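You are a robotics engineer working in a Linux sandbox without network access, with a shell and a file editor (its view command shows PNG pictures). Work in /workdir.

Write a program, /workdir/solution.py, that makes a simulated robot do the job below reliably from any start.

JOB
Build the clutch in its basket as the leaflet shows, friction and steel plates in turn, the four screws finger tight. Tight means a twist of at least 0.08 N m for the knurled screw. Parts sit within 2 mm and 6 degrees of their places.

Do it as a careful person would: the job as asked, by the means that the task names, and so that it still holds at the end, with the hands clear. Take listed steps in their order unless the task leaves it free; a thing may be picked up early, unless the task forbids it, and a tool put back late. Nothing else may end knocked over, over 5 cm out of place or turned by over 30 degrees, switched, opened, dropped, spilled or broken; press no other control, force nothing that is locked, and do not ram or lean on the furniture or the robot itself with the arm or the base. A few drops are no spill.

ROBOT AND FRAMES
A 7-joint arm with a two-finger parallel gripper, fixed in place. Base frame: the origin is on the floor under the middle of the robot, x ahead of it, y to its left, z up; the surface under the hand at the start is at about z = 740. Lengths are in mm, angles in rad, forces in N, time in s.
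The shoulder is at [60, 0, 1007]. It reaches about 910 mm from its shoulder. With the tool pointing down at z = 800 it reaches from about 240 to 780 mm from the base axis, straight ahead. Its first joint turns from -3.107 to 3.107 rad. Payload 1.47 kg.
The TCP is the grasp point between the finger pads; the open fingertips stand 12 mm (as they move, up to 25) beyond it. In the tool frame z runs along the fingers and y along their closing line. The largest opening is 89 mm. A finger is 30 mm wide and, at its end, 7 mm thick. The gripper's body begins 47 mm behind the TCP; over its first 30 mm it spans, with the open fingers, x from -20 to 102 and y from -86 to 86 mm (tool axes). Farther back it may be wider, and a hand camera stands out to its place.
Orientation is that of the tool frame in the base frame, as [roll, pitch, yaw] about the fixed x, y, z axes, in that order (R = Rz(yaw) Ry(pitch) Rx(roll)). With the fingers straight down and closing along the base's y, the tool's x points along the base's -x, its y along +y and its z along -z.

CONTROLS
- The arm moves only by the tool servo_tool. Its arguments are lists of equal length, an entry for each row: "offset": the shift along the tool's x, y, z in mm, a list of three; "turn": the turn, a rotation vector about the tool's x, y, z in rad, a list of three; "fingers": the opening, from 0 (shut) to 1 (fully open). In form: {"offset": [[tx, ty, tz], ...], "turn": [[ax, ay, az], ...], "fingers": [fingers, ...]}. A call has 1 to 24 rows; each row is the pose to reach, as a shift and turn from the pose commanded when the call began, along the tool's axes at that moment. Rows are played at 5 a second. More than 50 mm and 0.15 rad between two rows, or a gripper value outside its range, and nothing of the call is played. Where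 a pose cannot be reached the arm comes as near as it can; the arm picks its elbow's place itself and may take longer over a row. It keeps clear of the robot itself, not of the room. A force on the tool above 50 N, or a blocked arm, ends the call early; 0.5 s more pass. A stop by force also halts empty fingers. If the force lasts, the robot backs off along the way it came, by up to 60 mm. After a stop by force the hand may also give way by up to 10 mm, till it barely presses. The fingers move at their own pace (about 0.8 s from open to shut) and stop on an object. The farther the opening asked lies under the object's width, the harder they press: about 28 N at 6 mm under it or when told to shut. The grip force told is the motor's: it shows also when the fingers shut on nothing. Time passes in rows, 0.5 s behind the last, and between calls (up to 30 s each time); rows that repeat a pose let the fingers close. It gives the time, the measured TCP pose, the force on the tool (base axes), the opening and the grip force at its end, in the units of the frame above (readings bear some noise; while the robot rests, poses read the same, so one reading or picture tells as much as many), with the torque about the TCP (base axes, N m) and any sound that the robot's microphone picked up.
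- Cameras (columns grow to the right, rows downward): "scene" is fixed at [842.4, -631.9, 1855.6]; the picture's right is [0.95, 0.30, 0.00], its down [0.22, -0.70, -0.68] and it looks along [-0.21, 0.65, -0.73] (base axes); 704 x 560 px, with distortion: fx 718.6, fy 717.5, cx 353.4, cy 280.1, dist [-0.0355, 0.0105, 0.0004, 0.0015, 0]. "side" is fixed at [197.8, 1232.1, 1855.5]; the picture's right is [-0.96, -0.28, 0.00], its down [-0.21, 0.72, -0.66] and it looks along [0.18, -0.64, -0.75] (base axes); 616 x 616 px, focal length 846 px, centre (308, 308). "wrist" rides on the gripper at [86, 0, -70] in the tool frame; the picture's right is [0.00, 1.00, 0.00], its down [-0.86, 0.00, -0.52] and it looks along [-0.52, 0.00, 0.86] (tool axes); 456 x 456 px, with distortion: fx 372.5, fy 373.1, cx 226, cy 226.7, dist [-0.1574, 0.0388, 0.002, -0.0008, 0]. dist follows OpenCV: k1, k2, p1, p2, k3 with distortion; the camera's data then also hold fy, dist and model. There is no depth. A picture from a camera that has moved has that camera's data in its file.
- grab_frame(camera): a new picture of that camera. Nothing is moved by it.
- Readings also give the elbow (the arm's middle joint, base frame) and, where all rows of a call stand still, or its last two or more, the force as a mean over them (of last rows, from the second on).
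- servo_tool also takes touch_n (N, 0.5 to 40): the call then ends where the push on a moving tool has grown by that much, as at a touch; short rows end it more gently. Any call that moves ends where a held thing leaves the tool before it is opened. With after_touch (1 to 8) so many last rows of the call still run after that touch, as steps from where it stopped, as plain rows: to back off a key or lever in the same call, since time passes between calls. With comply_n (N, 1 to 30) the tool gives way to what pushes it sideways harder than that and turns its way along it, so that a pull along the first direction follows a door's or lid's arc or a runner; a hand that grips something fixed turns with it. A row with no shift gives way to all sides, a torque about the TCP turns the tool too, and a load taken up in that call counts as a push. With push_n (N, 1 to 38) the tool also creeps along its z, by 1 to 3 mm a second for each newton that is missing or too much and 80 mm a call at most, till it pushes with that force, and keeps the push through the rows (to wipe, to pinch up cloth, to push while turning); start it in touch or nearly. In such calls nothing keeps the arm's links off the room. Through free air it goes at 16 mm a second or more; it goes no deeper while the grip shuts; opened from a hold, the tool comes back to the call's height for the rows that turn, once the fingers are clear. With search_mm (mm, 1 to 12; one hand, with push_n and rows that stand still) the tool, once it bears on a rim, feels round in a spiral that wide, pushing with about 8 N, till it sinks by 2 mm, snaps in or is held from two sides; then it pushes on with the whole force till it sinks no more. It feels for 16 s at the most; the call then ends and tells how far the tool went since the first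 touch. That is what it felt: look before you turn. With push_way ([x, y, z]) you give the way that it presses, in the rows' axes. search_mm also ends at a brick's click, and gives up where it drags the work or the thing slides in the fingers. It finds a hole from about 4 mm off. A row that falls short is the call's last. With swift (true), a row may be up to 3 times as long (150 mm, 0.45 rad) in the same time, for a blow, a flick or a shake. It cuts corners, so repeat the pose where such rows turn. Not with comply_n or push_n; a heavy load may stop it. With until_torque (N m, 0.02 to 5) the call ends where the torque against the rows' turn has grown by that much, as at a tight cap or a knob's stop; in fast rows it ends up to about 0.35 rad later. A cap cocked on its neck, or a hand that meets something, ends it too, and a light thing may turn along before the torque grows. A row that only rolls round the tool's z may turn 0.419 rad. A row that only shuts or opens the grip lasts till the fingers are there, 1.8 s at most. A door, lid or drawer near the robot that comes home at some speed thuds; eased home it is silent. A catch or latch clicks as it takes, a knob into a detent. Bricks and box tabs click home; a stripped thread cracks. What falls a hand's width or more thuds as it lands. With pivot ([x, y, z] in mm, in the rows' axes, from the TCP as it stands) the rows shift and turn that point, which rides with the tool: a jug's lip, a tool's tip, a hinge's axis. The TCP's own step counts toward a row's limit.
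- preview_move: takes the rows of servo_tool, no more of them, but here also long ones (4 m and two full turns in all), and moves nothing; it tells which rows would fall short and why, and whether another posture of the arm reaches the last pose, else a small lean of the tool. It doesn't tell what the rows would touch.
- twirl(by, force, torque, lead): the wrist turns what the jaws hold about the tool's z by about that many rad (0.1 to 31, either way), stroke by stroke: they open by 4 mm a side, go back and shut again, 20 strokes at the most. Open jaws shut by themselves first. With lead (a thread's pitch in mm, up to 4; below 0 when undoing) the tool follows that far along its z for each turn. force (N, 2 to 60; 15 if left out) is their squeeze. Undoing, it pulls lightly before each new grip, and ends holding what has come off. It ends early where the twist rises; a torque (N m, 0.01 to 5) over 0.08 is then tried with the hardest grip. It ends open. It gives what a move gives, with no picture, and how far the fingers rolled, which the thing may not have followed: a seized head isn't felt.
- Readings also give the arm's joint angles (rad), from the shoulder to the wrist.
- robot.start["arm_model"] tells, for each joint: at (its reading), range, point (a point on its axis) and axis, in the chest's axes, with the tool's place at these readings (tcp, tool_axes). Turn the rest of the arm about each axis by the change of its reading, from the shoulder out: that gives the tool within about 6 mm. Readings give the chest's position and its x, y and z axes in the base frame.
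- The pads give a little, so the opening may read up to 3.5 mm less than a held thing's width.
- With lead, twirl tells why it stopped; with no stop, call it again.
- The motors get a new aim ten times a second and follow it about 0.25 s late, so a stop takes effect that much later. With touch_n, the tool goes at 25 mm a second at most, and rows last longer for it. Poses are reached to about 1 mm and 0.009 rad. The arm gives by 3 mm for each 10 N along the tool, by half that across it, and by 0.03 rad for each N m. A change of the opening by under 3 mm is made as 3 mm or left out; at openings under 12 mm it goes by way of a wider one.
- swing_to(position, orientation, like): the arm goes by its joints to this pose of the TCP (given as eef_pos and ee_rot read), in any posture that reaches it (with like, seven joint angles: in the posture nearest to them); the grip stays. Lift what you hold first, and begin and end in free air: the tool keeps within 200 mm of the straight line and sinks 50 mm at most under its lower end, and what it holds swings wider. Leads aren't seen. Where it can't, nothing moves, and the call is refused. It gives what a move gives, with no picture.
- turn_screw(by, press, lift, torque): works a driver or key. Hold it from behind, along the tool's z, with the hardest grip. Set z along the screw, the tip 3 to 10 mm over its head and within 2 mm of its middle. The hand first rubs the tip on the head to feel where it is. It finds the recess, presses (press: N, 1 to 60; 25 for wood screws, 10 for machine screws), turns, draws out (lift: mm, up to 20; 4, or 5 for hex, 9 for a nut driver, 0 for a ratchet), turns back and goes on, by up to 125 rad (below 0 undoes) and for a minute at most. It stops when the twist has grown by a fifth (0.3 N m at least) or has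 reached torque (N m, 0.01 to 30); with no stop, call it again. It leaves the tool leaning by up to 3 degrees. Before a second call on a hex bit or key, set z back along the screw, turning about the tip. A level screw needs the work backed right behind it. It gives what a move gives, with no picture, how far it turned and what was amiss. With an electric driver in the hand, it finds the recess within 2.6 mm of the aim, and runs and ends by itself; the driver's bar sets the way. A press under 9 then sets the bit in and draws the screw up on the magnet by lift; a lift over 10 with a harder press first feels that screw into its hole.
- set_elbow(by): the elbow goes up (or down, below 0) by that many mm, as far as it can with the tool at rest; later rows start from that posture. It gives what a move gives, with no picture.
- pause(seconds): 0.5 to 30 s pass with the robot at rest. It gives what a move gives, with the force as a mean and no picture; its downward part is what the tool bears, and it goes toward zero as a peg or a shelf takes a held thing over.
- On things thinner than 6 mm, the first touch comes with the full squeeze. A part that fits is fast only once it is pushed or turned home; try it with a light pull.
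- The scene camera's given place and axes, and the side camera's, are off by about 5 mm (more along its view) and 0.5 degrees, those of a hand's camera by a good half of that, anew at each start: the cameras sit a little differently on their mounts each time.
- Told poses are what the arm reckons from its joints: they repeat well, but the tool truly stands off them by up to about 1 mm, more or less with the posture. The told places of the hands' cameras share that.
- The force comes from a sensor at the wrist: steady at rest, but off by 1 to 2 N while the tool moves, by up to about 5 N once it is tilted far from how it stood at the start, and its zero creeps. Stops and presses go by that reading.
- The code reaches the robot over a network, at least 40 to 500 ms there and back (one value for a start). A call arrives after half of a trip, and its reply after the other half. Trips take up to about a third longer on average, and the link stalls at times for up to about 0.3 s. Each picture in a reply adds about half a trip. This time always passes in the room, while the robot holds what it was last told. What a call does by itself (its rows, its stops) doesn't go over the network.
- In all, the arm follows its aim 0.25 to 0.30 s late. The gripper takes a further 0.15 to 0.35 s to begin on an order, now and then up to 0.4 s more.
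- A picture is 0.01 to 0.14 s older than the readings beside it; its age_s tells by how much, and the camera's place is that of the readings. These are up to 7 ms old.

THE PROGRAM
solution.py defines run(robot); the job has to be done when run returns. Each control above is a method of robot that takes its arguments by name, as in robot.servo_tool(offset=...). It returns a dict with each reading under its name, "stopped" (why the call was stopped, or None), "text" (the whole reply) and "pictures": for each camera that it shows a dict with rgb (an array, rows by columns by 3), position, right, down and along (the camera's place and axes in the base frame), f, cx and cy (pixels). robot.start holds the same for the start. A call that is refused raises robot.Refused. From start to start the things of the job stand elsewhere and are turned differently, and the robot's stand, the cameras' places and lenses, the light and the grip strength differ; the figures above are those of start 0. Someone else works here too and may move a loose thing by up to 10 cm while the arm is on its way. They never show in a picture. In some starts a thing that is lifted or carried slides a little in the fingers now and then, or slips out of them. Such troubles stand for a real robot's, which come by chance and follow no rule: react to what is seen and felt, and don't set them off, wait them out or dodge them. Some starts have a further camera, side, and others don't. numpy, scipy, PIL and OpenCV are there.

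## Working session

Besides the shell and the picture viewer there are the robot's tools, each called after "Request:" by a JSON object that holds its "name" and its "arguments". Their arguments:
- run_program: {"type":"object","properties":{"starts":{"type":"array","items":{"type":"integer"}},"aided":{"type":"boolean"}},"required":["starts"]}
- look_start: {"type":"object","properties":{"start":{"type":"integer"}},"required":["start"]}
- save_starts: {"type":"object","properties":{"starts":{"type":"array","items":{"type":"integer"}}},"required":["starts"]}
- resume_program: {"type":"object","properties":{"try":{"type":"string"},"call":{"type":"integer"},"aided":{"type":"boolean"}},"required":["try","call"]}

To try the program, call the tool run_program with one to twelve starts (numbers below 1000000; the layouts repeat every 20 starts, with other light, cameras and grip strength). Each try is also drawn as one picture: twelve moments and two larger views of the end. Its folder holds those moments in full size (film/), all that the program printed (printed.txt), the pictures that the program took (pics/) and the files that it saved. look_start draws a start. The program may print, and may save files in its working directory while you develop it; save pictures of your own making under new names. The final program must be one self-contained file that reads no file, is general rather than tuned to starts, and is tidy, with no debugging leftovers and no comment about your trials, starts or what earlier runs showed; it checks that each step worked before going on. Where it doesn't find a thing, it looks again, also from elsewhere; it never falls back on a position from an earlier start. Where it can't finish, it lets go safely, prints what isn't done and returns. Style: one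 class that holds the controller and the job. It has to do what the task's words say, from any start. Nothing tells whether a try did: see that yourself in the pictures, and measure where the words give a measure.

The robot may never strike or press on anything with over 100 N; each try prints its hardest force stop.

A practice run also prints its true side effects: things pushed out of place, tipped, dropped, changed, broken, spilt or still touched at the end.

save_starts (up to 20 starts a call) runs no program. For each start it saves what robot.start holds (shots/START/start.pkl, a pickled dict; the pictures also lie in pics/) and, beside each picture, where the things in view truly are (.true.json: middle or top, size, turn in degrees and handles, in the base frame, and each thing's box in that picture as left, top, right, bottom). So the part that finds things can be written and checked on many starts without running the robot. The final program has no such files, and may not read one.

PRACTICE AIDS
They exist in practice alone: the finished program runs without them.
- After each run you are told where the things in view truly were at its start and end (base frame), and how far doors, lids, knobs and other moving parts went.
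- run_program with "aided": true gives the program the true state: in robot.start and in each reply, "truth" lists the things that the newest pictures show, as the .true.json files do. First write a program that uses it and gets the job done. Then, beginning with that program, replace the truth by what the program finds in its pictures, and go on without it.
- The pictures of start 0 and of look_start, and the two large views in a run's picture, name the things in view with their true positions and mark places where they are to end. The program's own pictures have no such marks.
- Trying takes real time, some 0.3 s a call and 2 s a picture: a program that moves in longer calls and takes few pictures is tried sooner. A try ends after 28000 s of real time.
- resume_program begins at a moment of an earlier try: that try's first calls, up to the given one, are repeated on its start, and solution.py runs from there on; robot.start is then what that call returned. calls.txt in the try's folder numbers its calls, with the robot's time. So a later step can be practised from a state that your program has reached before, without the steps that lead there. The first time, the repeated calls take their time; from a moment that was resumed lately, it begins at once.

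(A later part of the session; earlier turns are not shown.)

Request:
{"name": "run_program", "arguments": {"starts": [20,21,22,23,24,25], "aided": true}}

```text
start 20: the program ran to its end; ended at 938 s after 530 calls; force stops 0; side effects: none; picture: runs/024_start20/film.png
truly, at the start (base frame, mm): thrust washer middle [503.0, 457.0, 758.0], turned -45.0 degrees; clutch hub middle [473.0, 243.0, 761.0], turned -142.0 degrees; friction plate middle [184.0, 523.0, 757.0], turned -25.0 degrees; steel plate middle [694.0, 108.0, 757.0], turned -46.0 degrees; friction plate middle [283.0, 416.0, 757.0], turned -21.0 degrees; steel plate middle [795.0, 2.0, 757.0], turned -39.0 degrees; friction plate middle [299.0, 629.0, 757.0], turned -17.0 degrees; steel plate middle [908.0, 110.0, 757.0], turned -32.0 degrees; friction plate middle [397.0, 521.0, 757.0], turned -13.0 degrees; push pin middle [726.0, 386.0, 763.0], turned -107.0 degrees; thrust bearing middle [719.0, 317.0, 769.0], turned -45.0 degrees; pressure plate middle [807.0, 216.0, 761.0], turned -41.0 degrees; clutch spring middle [449.0, 345.0, 755.0], turned 54.0 degrees; clutch spring middle [562.0, 434.0, 765.0], turned 96.0 degrees; clutch spring middle [520.0, 292.0, 751.0], turned 139.0 degrees; clutch spring middle [360.0, 268.0, 755.0], turned 86.0 degrees
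truly, at the end (base frame, mm): thrust washer middle [587.0, 360.0, 786.0], turned -146.0 degrees; clutch hub middle [587.0, 361.0, 809.0], turned -135.0 degrees; friction plate middle [587.0, 361.0, 793.0], turned -135.0 degrees; steel plate middle [588.0, 361.0, 801.0], turned 45.0 degrees; friction plate middle [587.0, 361.0, 798.0], turned -90.0 degrees; steel plate middle [587.0, 361.0, 796.0], turned 45.0 degrees; friction plate middle [299.0, 629.0, 757.0], turned -17.0 degrees; steel plate middle [908.0, 110.0, 757.0], turned -32.0 degrees; friction plate middle [587.0, 360.0, 803.0], turned -90.0 degrees; push pin middle [726.0, 386.0, 763.0], turned -107.0 degrees; thrust bearing middle [719.0, 317.0, 769.0], turned -45.0 degrees; pressure plate middle [807.0, 216.0, 761.0], turned -41.0 degrees; clutch spring middle [449.0, 345.0, 755.0], turned 54.0 degrees; clutch spring middle [562.0, 434.0, 765.0], turned 96.0 degrees; clutch spring middle [523.0, 297.0, 748.0], turned 134.0 degrees; clutch spring middle [360.0, 268.0, 755.0], turned 86.0 degrees
Not finished: the steel plate could not be built in. Not built in: steel plate, friction plate, pin, bearing, pressure plate, spring, spring, spring, spring, screw, screw, screw, screw.
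calls 530 clock 937.8 real 915 built 7 surveys 1

start 21: the program ran to its end; ended at 1381 s after 893 calls; force stops 0; side effects: none; picture: runs/024_start21/film.png
truly, at the start (base frame, mm): thrust washer middle [467.0, 351.0, 758.0], turned -45.0 degrees; clutch hub middle [428.0, 120.0, 761.0], turned -54.0 degrees; friction plate middle [147.0, 394.0, 757.0], turned -22.0 degrees; steel plate middle [604.0, -19.0, 757.0], turned -45.0 degrees; friction plate middle [250.0, 290.0, 757.0], turned -18.0 degrees; steel plate middle [707.0, -121.0, 757.0], turned -38.0 degrees; friction plate middle [257.0, 504.0, 757.0], turned -14.0 degrees; steel plate middle [817.0, -10.0, 757.0], turned -31.0 degrees; friction plate middle [361.0, 401.0, 757.0], turned -10.0 degrees; push pin middle [554.0, -113.0, 763.0], turned -59.0 degrees; thrust bearing middle [662.0, 188.0, 769.0], turned -46.0 degrees; pressure plate middle [713.0, 92.0, 761.0], turned -40.0 degrees; clutch spring middle [412.0, 243.0, 755.0], turned 151.0 degrees; clutch spring middle [345.0, 168.0, 749.0], turned 39.0 degrees; clutch spring middle [564.0, 175.0, 765.0], turned -99.0 degrees; clutch spring middle [650.0, 366.0, 755.0], turned 142.0 degrees
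truly, at the end (base frame, mm): thrust washer middle [551.0, 255.0, 786.0], turned 21.0 degrees; clutch hub middle [551.0, 255.0, 809.0], turned -45.0 degrees; friction plate middle [551.0, 255.0, 794.0], turned -135.0 degrees; steel plate middle [551.0, 255.0, 801.0], turned 14.0 degrees; friction plate middle [551.0, 254.0, 798.0], turned -135.0 degrees; steel plate middle [552.0, 255.0, 796.0], turned 15.0 degrees; friction plate middle [551.0, 255.0, 808.0], turned -135.0 degrees; steel plate middle [551.0, 254.0, 806.0], turned 45.0 degrees; friction plate middle [551.0, 254.0, 803.0], turned -90.0 degrees; push pin middle [552.0, 255.0, 812.0], turned -42.0 degrees; thrust bearing middle [552.0, 255.0, 810.0], turned -23.0 degrees; pressure plate middle [551.0, 255.0, 812.0], turned -45.0 degrees; clutch spring middle [550.0, 227.0, 814.0], turned -147.0 degrees; clutch spring middle [577.0, 255.0, 814.0], turned 12.0 degrees; clutch spring middle [564.0, 175.0, 765.0], turned -99.0 degrees; clutch spring middle [551.0, 281.0, 814.0], turned -125.0 degrees
Not finished: the spring could not be built in. Not built in: spring, screw, screw, screw, screw.
calls 893 clock 1380.4 real 1750 built 15 surveys 1

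start 22: the program ran to its end; ended at 895 s after 653 calls; force stops 0; side effects: cl spring1 is still touched; picture: runs/024_start22/film.png
truly, at the start (base frame, mm): thrust washer middle [397.0, 422.0, 758.0], turned -45.0 degrees; clutch hub middle [366.0, 215.0, 761.0], turned -33.0 degrees; friction plate middle [73.0, 480.0, 757.0], turned -19.0 degrees; steel plate middle [533.0, 6.0, 757.0], turned -46.0 degrees; friction plate middle [182.0, 383.0, 757.0], turned -15.0 degrees; steel plate middle [635.0, -99.0, 757.0], turned -39.0 degrees; friction plate middle [176.0, 597.0, 757.0], turned -11.0 degrees; steel plate middle [746.0, 10.0, 757.0], turned -32.0 degrees; friction plate middle [285.0, 500.0, 757.0], turned -7.0 degrees; push pin middle [629.0, 322.0, 763.0], turned -41.0 degrees; thrust bearing middle [611.0, 248.0, 769.0], turned -41.0 degrees; pressure plate middle [644.0, 115.0, 761.0], turned -41.0 degrees; clutch spring middle [216.0, 211.0, 755.0], turned -159.0 degrees; clutch spring middle [332.0, 279.0, 748.0], turned 41.0 degrees; clutch spring middle [554.0, 349.0, 765.0], turned -117.0 degrees; clutch spring middle [281.0, 280.0, 763.0], turned -74.0 degrees
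truly, at the end (base frame, mm): thrust washer middle [481.0, 325.0, 786.0], turned -126.0 degrees; clutch hub middle [481.0, 325.0, 809.0], turned -44.0 degrees; friction plate middle [481.0, 325.0, 798.0], turned -135.0 degrees; steel plate middle [481.0, 325.0, 801.0], turned 46.0 degrees; friction plate middle [481.0, 325.0, 794.0], turned -90.0 degrees; steel plate middle [481.0, 325.0, 796.0], turned 46.0 degrees; friction plate middle [481.0, 325.0, 808.0], turned -90.0 degrees; steel plate middle [480.0, 325.0, 806.0], turned 46.0 degrees; friction plate middle [481.0, 325.0, 803.0], turned -90.0 degrees; push pin middle [481.0, 325.0, 812.0], turned -75.0 degrees; thrust bearing middle [481.0, 326.0, 810.0], turned -8.0 degrees; pressure plate middle [480.0, 325.0, 812.0], turned -45.0 degrees; clutch spring middle [216.0, 211.0, 755.0], turned -159.0 degrees; clutch spring middle [331.0, 279.0, 824.0], turned 42.0 degrees; clutch spring middle [554.0, 349.0, 765.0], turned -117.0 degrees; clutch spring middle [281.0, 280.0, 763.0], turned -74.0 degrees
Not finished: no way was found to carry the spring. Not built in: spring, spring, spring, spring, screw, screw, screw, screw.
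calls 653 clock 895.1 real 910 built 12 surveys 1

start 23: the program ran to its end; ended at 1759 s after 1055 calls; force stops 0; side effects: cl screw3 is still touched; picture: runs/024_start23/film.png
truly, at the start (base frame, mm): thrust washer middle [503.0, 458.0, 758.0], turned -45.0 degrees; clutch hub middle [463.0, 222.0, 761.0], turned -171.0 degrees; friction plate middle [196.0, 507.0, 757.0], turned -22.0 degrees; steel plate middle [666.0, 32.0, 757.0], turned -40.0 degrees; friction plate middle [301.0, 406.0, 757.0], turned -18.0 degrees; steel plate middle [777.0, -63.0, 757.0], turned -33.0 degrees; friction plate middle [305.0, 619.0, 757.0], turned -14.0 degrees; steel plate middle [878.0, 56.0, 757.0], turned -26.0 degrees; friction plate middle [410.0, 518.0, 757.0], turned -10.0 degrees; push pin middle [726.0, 415.0, 763.0], turned 92.0 degrees; thrust bearing middle [794.0, 373.0, 769.0], turned -46.0 degrees; pressure plate middle [767.0, 151.0, 761.0], turned -35.0 degrees; clutch spring middle [468.0, 328.0, 749.0], turned -87.0 degrees; clutch spring middle [664.0, 429.0, 755.0], turned -159.0 degrees; clutch spring middle [390.0, 312.0, 763.0], turned -12.0 degrees; clutch spring middle [512.0, 415.0, 753.0], turned -150.0 degrees
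truly, at the end (base frame, mm): thrust washer middle [587.0, 360.0, 786.0], turned 24.0 degrees; clutch hub middle [587.0, 360.0, 809.0], turned 136.0 degrees; friction plate middle [587.0, 361.0, 794.0], turned -134.0 degrees; steel plate middle [587.0, 361.0, 796.0], turned 46.0 degrees; friction plate middle [587.0, 361.0, 798.0], turned -89.0 degrees; steel plate middle [587.0, 361.0, 801.0], turned 45.0 degrees; friction plate middle [587.0, 361.0, 808.0], turned -89.0 degrees; steel plate middle [587.0, 361.0, 806.0], turned 46.0 degrees; friction plate middle [587.0, 361.0, 803.0], turned -89.0 degrees; push pin middle [587.0, 361.0, 812.0], turned 68.0 degrees; thrust bearing middle [587.0, 361.0, 810.0], turned -18.0 degrees; pressure plate middle [587.0, 361.0, 812.0], turned -45.0 degrees; clutch spring middle [614.0, 361.0, 814.0], turned -141.0 degrees; clutch spring middle [587.0, 388.0, 814.0], turned -79.0 degrees; clutch spring middle [588.0, 334.0, 814.0], turned 34.0 degrees; clutch spring middle [560.0, 361.0, 814.0], turned 99.0 degrees
Not finished: no way was found to carry the screw. Not built in: screw, screw, screw.
calls 1055 clock 1758.2 real 2100 built 17 surveys 2

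start 24: the program ran to its end; ended at 130 s after 87 calls; force stops 0; side effects: none; picture: runs/024_start24/film.png
truly, at the start (base frame, mm): thrust washer middle [467.0, 493.0, 758.0], turned -45.0 degrees; clutch hub middle [441.0, 284.0, 761.0], turned 46.0 degrees; friction plate middle [148.0, 545.0, 757.0], turned -22.0 degrees; steel plate middle [610.0, 122.0, 757.0], turned -44.0 degrees; friction plate middle [252.0, 443.0, 757.0], turned -18.0 degrees; steel plate middle [716.0, 21.0, 757.0], turned -37.0 degrees; friction plate middle [258.0, 656.0, 757.0], turned -14.0 degrees; steel plate middle [824.0, 134.0, 757.0], turned -30.0 degrees; friction plate middle [362.0, 554.0, 757.0], turned -10.0 degrees; push pin middle [793.0, 386.0, 763.0], turned 154.0 degrees; thrust bearing middle [674.0, 349.0, 769.0], turned -46.0 degrees; pressure plate middle [718.0, 235.0, 761.0], turned -39.0 degrees; clutch spring middle [503.0, 81.0, 755.0], turned 81.0 degrees; clutch spring middle [449.0, 418.0, 755.0], turned -61.0 degrees; clutch spring middle [381.0, 377.0, 763.0], turned 152.0 degrees; clutch spring middle [681.0, 431.0, 755.0], turned -62.0 degrees
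truly, at the end (base frame, mm): thrust washer middle [467.0, 493.0, 758.0], turned -45.0 degrees; clutch hub middle [441.0, 284.0, 761.0], turned 46.0 degrees; friction plate middle [148.0, 545.0, 757.0], turned -22.0 degrees; steel plate middle [610.0, 122.0, 757.0], turned -44.0 degrees; friction plate middle [252.0, 443.0, 757.0], turned -18.0 degrees; steel plate middle [716.0, 21.0, 757.0], turned -37.0 degrees; friction plate middle [258.0, 656.0, 757.0], turned -14.0 degrees; steel plate middle [824.0, 134.0, 757.0], turned -30.0 degrees; friction plate middle [362.0, 554.0, 757.0], turned -10.0 degrees; push pin middle [793.0, 386.0, 763.0], turned 154.0 degrees; thrust bearing middle [674.0, 349.0, 769.0], turned -46.0 degrees; pressure plate middle [718.0, 235.0, 761.0], turned -39.0 degrees; clutch spring middle [503.0, 81.0, 755.0], turned 81.0 degrees; clutch spring middle [449.0, 418.0, 755.0], turned -61.0 degrees; clutch spring middle [381.0, 377.0, 763.0], turned 152.0 degrees; clutch spring middle [681.0, 431.0, 755.0], turned -62.0 degrees
Not finished: the basket was not found. Not built in: washer, hub, friction plate, steel plate, friction plate, steel plate, friction plate, steel plate, friction plate, pin, bearing, pressure plate, spring, spring, spring, spring, screw, screw, screw, screw.
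calls 87 clock 129.6 real 113 built 0 surveys 0

start 25: the program ran to its end; ended at 1268 s after 854 calls; force stops 0; side effects: cl spring3 is still touched; picture: runs/024_start25/film.png
truly, at the start (base frame, mm): thrust washer middle [544.0, 366.0, 758.0], turned -46.0 degrees; clutch hub middle [478.0, 92.0, 761.0], turned -16.0 degrees; friction plate middle [213.0, 426.0, 757.0], turned -21.0 degrees; steel plate middle [672.0, -28.0, 757.0], turned -45.0 degrees; friction plate middle [318.0, 325.0, 757.0], turned -17.0 degrees; steel plate middle [776.0, -131.0, 757.0], turned -38.0 degrees; friction plate middle [321.0, 538.0, 757.0], turned -13.0 degrees; steel plate middle [886.0, -21.0, 757.0], turned -31.0 degrees; friction plate middle [426.0, 437.0, 757.0], turned -9.0 degrees; push pin middle [673.0, 379.0, 763.0], turned -45.0 degrees; thrust bearing middle [741.0, 192.0, 769.0], turned -45.0 degrees; pressure plate middle [783.0, 83.0, 761.0], turned -40.0 degrees; clutch spring middle [561.0, 164.0, 755.0], turned -72.0 degrees; clutch spring middle [419.0, 182.0, 748.0], turned -135.0 degrees; clutch spring middle [450.0, 213.0, 749.0], turned -129.0 degrees; clutch spring middle [703.0, 322.0, 748.0], turned 136.0 degrees
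truly, at the end (base frame, mm): thrust washer middle [622.0, 254.0, 786.0], turned 30.0 degrees; clutch hub middle [623.0, 255.0, 809.0], turned -45.0 degrees; friction plate middle [622.0, 255.0, 794.0], turned -135.0 degrees; steel plate middle [622.0, 254.0, 806.0], turned 15.0 degrees; friction plate middle [622.0, 255.0, 798.0], turned -90.0 degrees; steel plate middle [623.0, 254.0, 796.0], turned 15.0 degrees; friction plate middle [622.0, 255.0, 803.0], turned -90.0 degrees; steel plate middle [622.0, 254.0, 801.0], turned 45.0 degrees; friction plate middle [623.0, 254.0, 808.0], turned -90.0 degrees; push pin middle [622.0, 254.0, 812.0], turned 178.0 degrees; thrust bearing middle [622.0, 254.0, 810.0], turned -11.0 degrees; pressure plate middle [622.0, 255.0, 812.0], turned -45.0 degrees; clutch spring middle [561.0, 164.0, 755.0], turned -72.0 degrees; clutch spring middle [649.0, 254.0, 814.0], turned 60.0 degrees; clutch spring middle [450.0, 213.0, 749.0], turned -129.0 degrees; clutch spring middle [497.0, 144.0, 822.0], turned 110.0 degrees
solution.py:1495: UserWarning: Gimbal lock detected. Setting third angle to zero since it is not possible to uniquely determine all angles.
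  arrived = self.travel(self.above(put.place + put.lift * UP, put.axes, 12), put.axes)
Not finished: no way was found to carry the spring. Not built in: spring, spring, spring, screw, screw, screw, screw.
calls 854 clock 1267.5 real 1294 built 13 surveys 2
```

```bash
cd /workdir; for s in 20 21 22 23 24 25; do echo "=== $s"; grep -E 'basket|touch|NO |REFUSED|! |survey|look about' runs/024_start$s/log.txt | cut -c1-190 | awk '{k=$2" "$3; c[k]++; if (c[k]<=3) print}'; done
```

```text
=== 20
  15 basket [587.78 360.01 738.66   0.78] [-5.3  -1.94  5.03 -7.44 -3.72  2.66] 0.97
  28 touch 0.4 [0.1, 0.5, 1.9]
  60 survey 10 4 namespace(place=array([559.27, 656.08]), yaw=1.1129944612267644)
 458    NO PLAN
 466    NO PLAN
 474    NO PLAN
=== 21
  15 basket [550.95 254.35 739.9    0.78] [ 1.65 -1.65 -2.29  3.77 -2.47 -3.06] 0.97
  30 touch 0.07 [0.1, 0.2, 2.1]
  62 survey 10 4 namespace(place=array([587.92, 538.92]), yaw=0.7319118711574747)
 535 ! servo_tool stopped in row 2: it sank and bears again, or is held from two sides; the commanded pose is now the measured one
 696 ! servo_tool stopped in row 2: it sank and bears again, or is held from two sides; the commanded pose is now the measured one
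=== 22
  15 basket [480.48 324.73 739.34   0.78] [ 0.34  3.77  2.48 -2.31  3.07  6.  ] 0.97
  30 touch 0.47 [-0.5, -0.5, 2.9]
  62 survey 10 4 namespace(place=array([455.37, 575.38]), yaw=0.8545328326787314)
 314 REFUSED it found no way there; nothing moved
 651 REFUSED it found no way there; nothing moved
=== 23
  15 basket [587.27 361.52 739.34   0.79] [-5.21 -1.88  1.59  1.27  0.33 -6.87] 0.97
  30 touch 0.5 [-0.4, -0.4, 2.4]
  62 survey 10 4 namespace(place=array([557.97, 622.38]), yaw=0.7334912453818172)
 172 REFUSED it found no way there; nothing moved
 179 REFUSED it found no way there; nothing moved
 254 survey 18 4 namespace(place=array([557.97, 622.38]), yaw=0.7334912453818172)
1002 ! servo_tool stopped in row 16: the torque grew by the amount asked; the commanded pose is now the measured one
1053 NO ROUTE [577.1 464.  857.5] [463.99 245.04 787.09]
=== 24
  15 basket [550.15 396.8  737.63   0.76] [-0.26  0.86  4.11 -7.18 -4.77 21.82] 0.48
  27 basket [477.81 292.68 719.2    2.25] [  2.42   4.61  22.58 -23.12 -15.07  45.43] 0.05
  39 basket [436.87 317.93 735.87   0.81] [  0.19   0.17   5.15  10.36  -4.63 -18.69] 0.09
  54 basket [522.49 424.05 753.13   0.83] [  2.28   6.68 -14.4   84.55   4.05 -17.57] 0.1
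  75 basket [567.12 366.92 746.62   0.76] [ -1.41   2.74  -6.37 -50.65   4.65  10.55] 0.1
  87 basket [469.11 280.28 732.51   1.  ] [  2.56  -4.4    9.66 -32.96 -17.65  24.93] 0.07
=== 25
  15 basket [623.37 254.42 739.59   0.78] [ 3.09  0.67 -2.71 -2.76 -6.19  8.65] 0.97
  30 touch 0.74 [0.0, -0.1, 2.1]
  62 survey 10 4 namespace(place=array([591.28, 518.06]), yaw=0.8138836731044077)
 254 survey 17 4 namespace(place=array([591.28, 518.06]), yaw=0.8138836731044077)
 775 ! servo_tool stopped in row 2: it sank and bears again, or is held from two sides; the commanded pose is now the measured one
 852 REFUSED it found no way there; nothing moved
```

```bash
cd /workdir; awk '/== spring 12/{f=1} f' runs/024_start23/log.txt | grep -v ' route\| reg \|flat \|lumps' | cut -c1-200
```

```text
 749 == spring 12 clock 1196 real 1197
 759 fit spring [468.4 328.8 748.8] [-1.   -0.06  0.  ] 0.83 | true-est [-0.4 -0.8  0.2] tilt 90
 759    plan final grip -0.03 w16.6 [-3.   0.  26.5] | pick yaw -36 tilt 50 lift 0.0 m 0.93 | put yaw -91 tilt -40 lift 13.5 m 0.32
 763    last look [-0.09 -0.41  0.  ] 0.87
 772    picked 0.4 16.6 16.6 [0.0, -0.8, 4.5] 
 779    hold [0.01 0.32 0.53] [-0.   0.9 -0. ] 0.67 16.6
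 779    held spring [615.2 362.1 862. ] [-0.01  0.02  1.  ] 0.67 | true-est [-1.2 -0.1  1. ] tilt 0
 787    put -0.5 [-0.44 -0.29 -0.54] [1.4, -0.9, -1.0] 
 796    inspect [-0.44 -0.09 -0.28] [-0.  -0.  10.9] 0.83 left at [-0.98 -0.69 14.32]
 796    seat spring [613.7 361.8 813.6] [-0.  0.  1.] 0.83 | true-est [-0.7 -0.8  0.4] tilt 0
 796 == spring 13 clock 1281 real 1291
 805 fit spring [665.1 429.3 753.4] [0. 0. 1.] 0.84 | true-est [-1.1 -0.3  1.6] tilt 0
 805    plan final grip -0.03 w16.6 [-3.  0. 28.] | pick yaw -20 tilt 10 lift 0.0 m 0.99 | put yaw 53 tilt 10 lift 3.1 m 0.77
 809    last look [-0.6   0.09  0.  ] 0.82
 816    picked 0.3 16.6 16.6 [0.7, -0.4, 2.1] 
 822    hold [-1.26  0.03  0.87] [-0. -3.  0.] 0.8 16.6
 822    held spring [588.1 389.1 861.8] [-0.   -0.05 -1.  ] 0.8 | true-est [-0.1  0.9  2.2] tilt 0
 832    put 0.5 [ 0.38 -0.64  0.49] [0.1, -3.6, 1.9] 
 841    inspect [ 0.24 -0.02 -1.22] [-0.  -0.   8.5] 0.77 left at [-0.29 -1.72  4.12]
 841    seat spring [587.5 389.  812.6] [-0.  0.  1.] 0.77 | true-est [-0.5 -1.   1.4] tilt 0
 841 == spring 14 clock 1353 real 1415
 850 fit spring [390.4 312.4 762. ] [0. 0. 1.] 0.74 | true-est [-0.4 -0.4  1. ] tilt 0
 850    plan final grip 0.00 w16.6 [ 0.  0. 28.] | pick yaw 1 tilt 0 lift 0.0 m 1.00 | put yaw 57 tilt 0 lift 1.5 m 0.81
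 854    last look [0.31 0.42 0.  ] 0.76
 861    picked -0.5 16.6 16.6 [0.7, -0.3, 1.5] 
 867    hold [-1.08  0.4   1.63] [-0.  -5.9  0. ] 0.87 16.6
 867    held spring [588.5 334.8 861.4] [-0.   0.1  1. ] 0.87 | true-est [-0.5  0.2  2.6] tilt 1
 872    put -0.1 [-0.08 -0.35 -0.15] [1.0, -0.5, 1.3] 
 881    inspect [-0.57  0.36 -0.75] [-0.  -0.  -1.7] 0.81 left at [-0.63 -1.27  1.93]
 881    seat spring [586.5 335.3 813.1] [-0. -0.  1.] 0.81 | true-est [-0.5 -0.3  0.9] tilt 0
 881 == spring 15 clock 1418 real 1488
 895 fit spring [512.2 416.2 751.9] [-0.69  0.65  0.33] 0.77 | true-est [-0.2 -1.2  1.1] tilt 71
 895    plan final grip -0.06 w16.6 [ 6.  0. 22.] | pick yaw 94 tilt -11 lift 0.0 m 0.81 | put yaw 9 tilt 60 lift 22.9 m 0.14
 899    last look [ 1.55 -1.65  0.  ] 0.68
 909    picked -0.4 16.6 16.6 [0.8, -0.2, 2.1] 
 914    hold [-0.42 -0.04  1.65] [-0.   0.5 -0. ] 0.87 16.6
 914    held spring [561.9 363.2 862.2] [ 0.    0.01 -1.  ] 0.87 | true-est [-0.9 -2.2  4.8] tilt 0
 922    put 0.1 [0.21 0.26 0.1 ] [2.1, -0.9, 3.7] 
 931    inspect [-0.2   0.08 -1.45] [-0.   0.   0.4] 0.31 left at [-0.8  -0.65 22.71]
 931    seat spring [560.  362.2 812.4] [0. 0. 1.] 0.31 | true-est [-1.  -1.2 18.6] tilt 8
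 931 == screw 16 clock 1500 real 1569
 942 fit screw [646.4 231.  758.1] [0. 0. 1.] 0.8 
 942    plan final grip -1.10 w16.2 [ 0.  0. 29.] | pick yaw -6 tilt 0 lift 0.0 m 1.00 | put yaw -3 tilt 0 lift 0.0 m 1.00
 947    last look [0.21 0.29 0.  ] 0.83
 954    picked 0.1 15.9 16.2 [1.3, -0.1, 1.7] 
 960    hold [-2.14  0.11  1.32] [-0.   0.5  0. ] 0.73 15.9
 966    put -0.1 [-0.32 -0.22 -0.12] [0.4, -0.7, 0.8] 
 975    inspect [ 0.11 -0.16  0.24] [  0.    0.  -12.5] 0.89 left at [-1.78 -1.23 -0.69]
 975 == fasten 17 clock 1574 real 1648
 983    at screw -0.7
1002 ! servo_tool stopped in row 16: the torque grew by the amount asked; the commanded pose is now the measured one
1002    ran down 6 15.5 [0.01, 0.17, 0.01] [0.2, -0.3, 1.5] stopped in row 16: the torque grew by the amount asked; the commanded pose is now the measured one
1017    at screw 0.2
1018    twirl the twist at the wrist rose to the torque asked for xes: [[1.0, 0.0, 0.0], [0.0, 1.0, 0.0], [0.0, 0.0, 1.0]] fingers rolled: 0.157 strokes: 2 stopped: the twist at the wrist rose to the 
1026    home [ 0.19 -0.12 -5.64] 0.9
1026 == screw 17 clock 1709 real 2051
1038 fit screw [597.2 448.7 757.9] [ 0.78 -0.62 -0.  ] 0.68 
1038    plan REST grip -1.23 w4.9 [-10.3   0.   29.3] | pick yaw -80 tilt 70 lift 0.0 m 0.45 | put yaw 0 tilt 60 lift 0.0 m 0.93
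1044    last look [ 0.07 -0.51  0.  ] 0.72
1051    picked 0.3 4.8 4.9 [1.5, 0.0, 4.0] 
1053 NO ROUTE [577.1 464.  857.5] [463.99 245.04 787.09]
1055    hold [0.15 0.28 0.26] [ 0.  -0.7  0. ] 0.48 4.8
```

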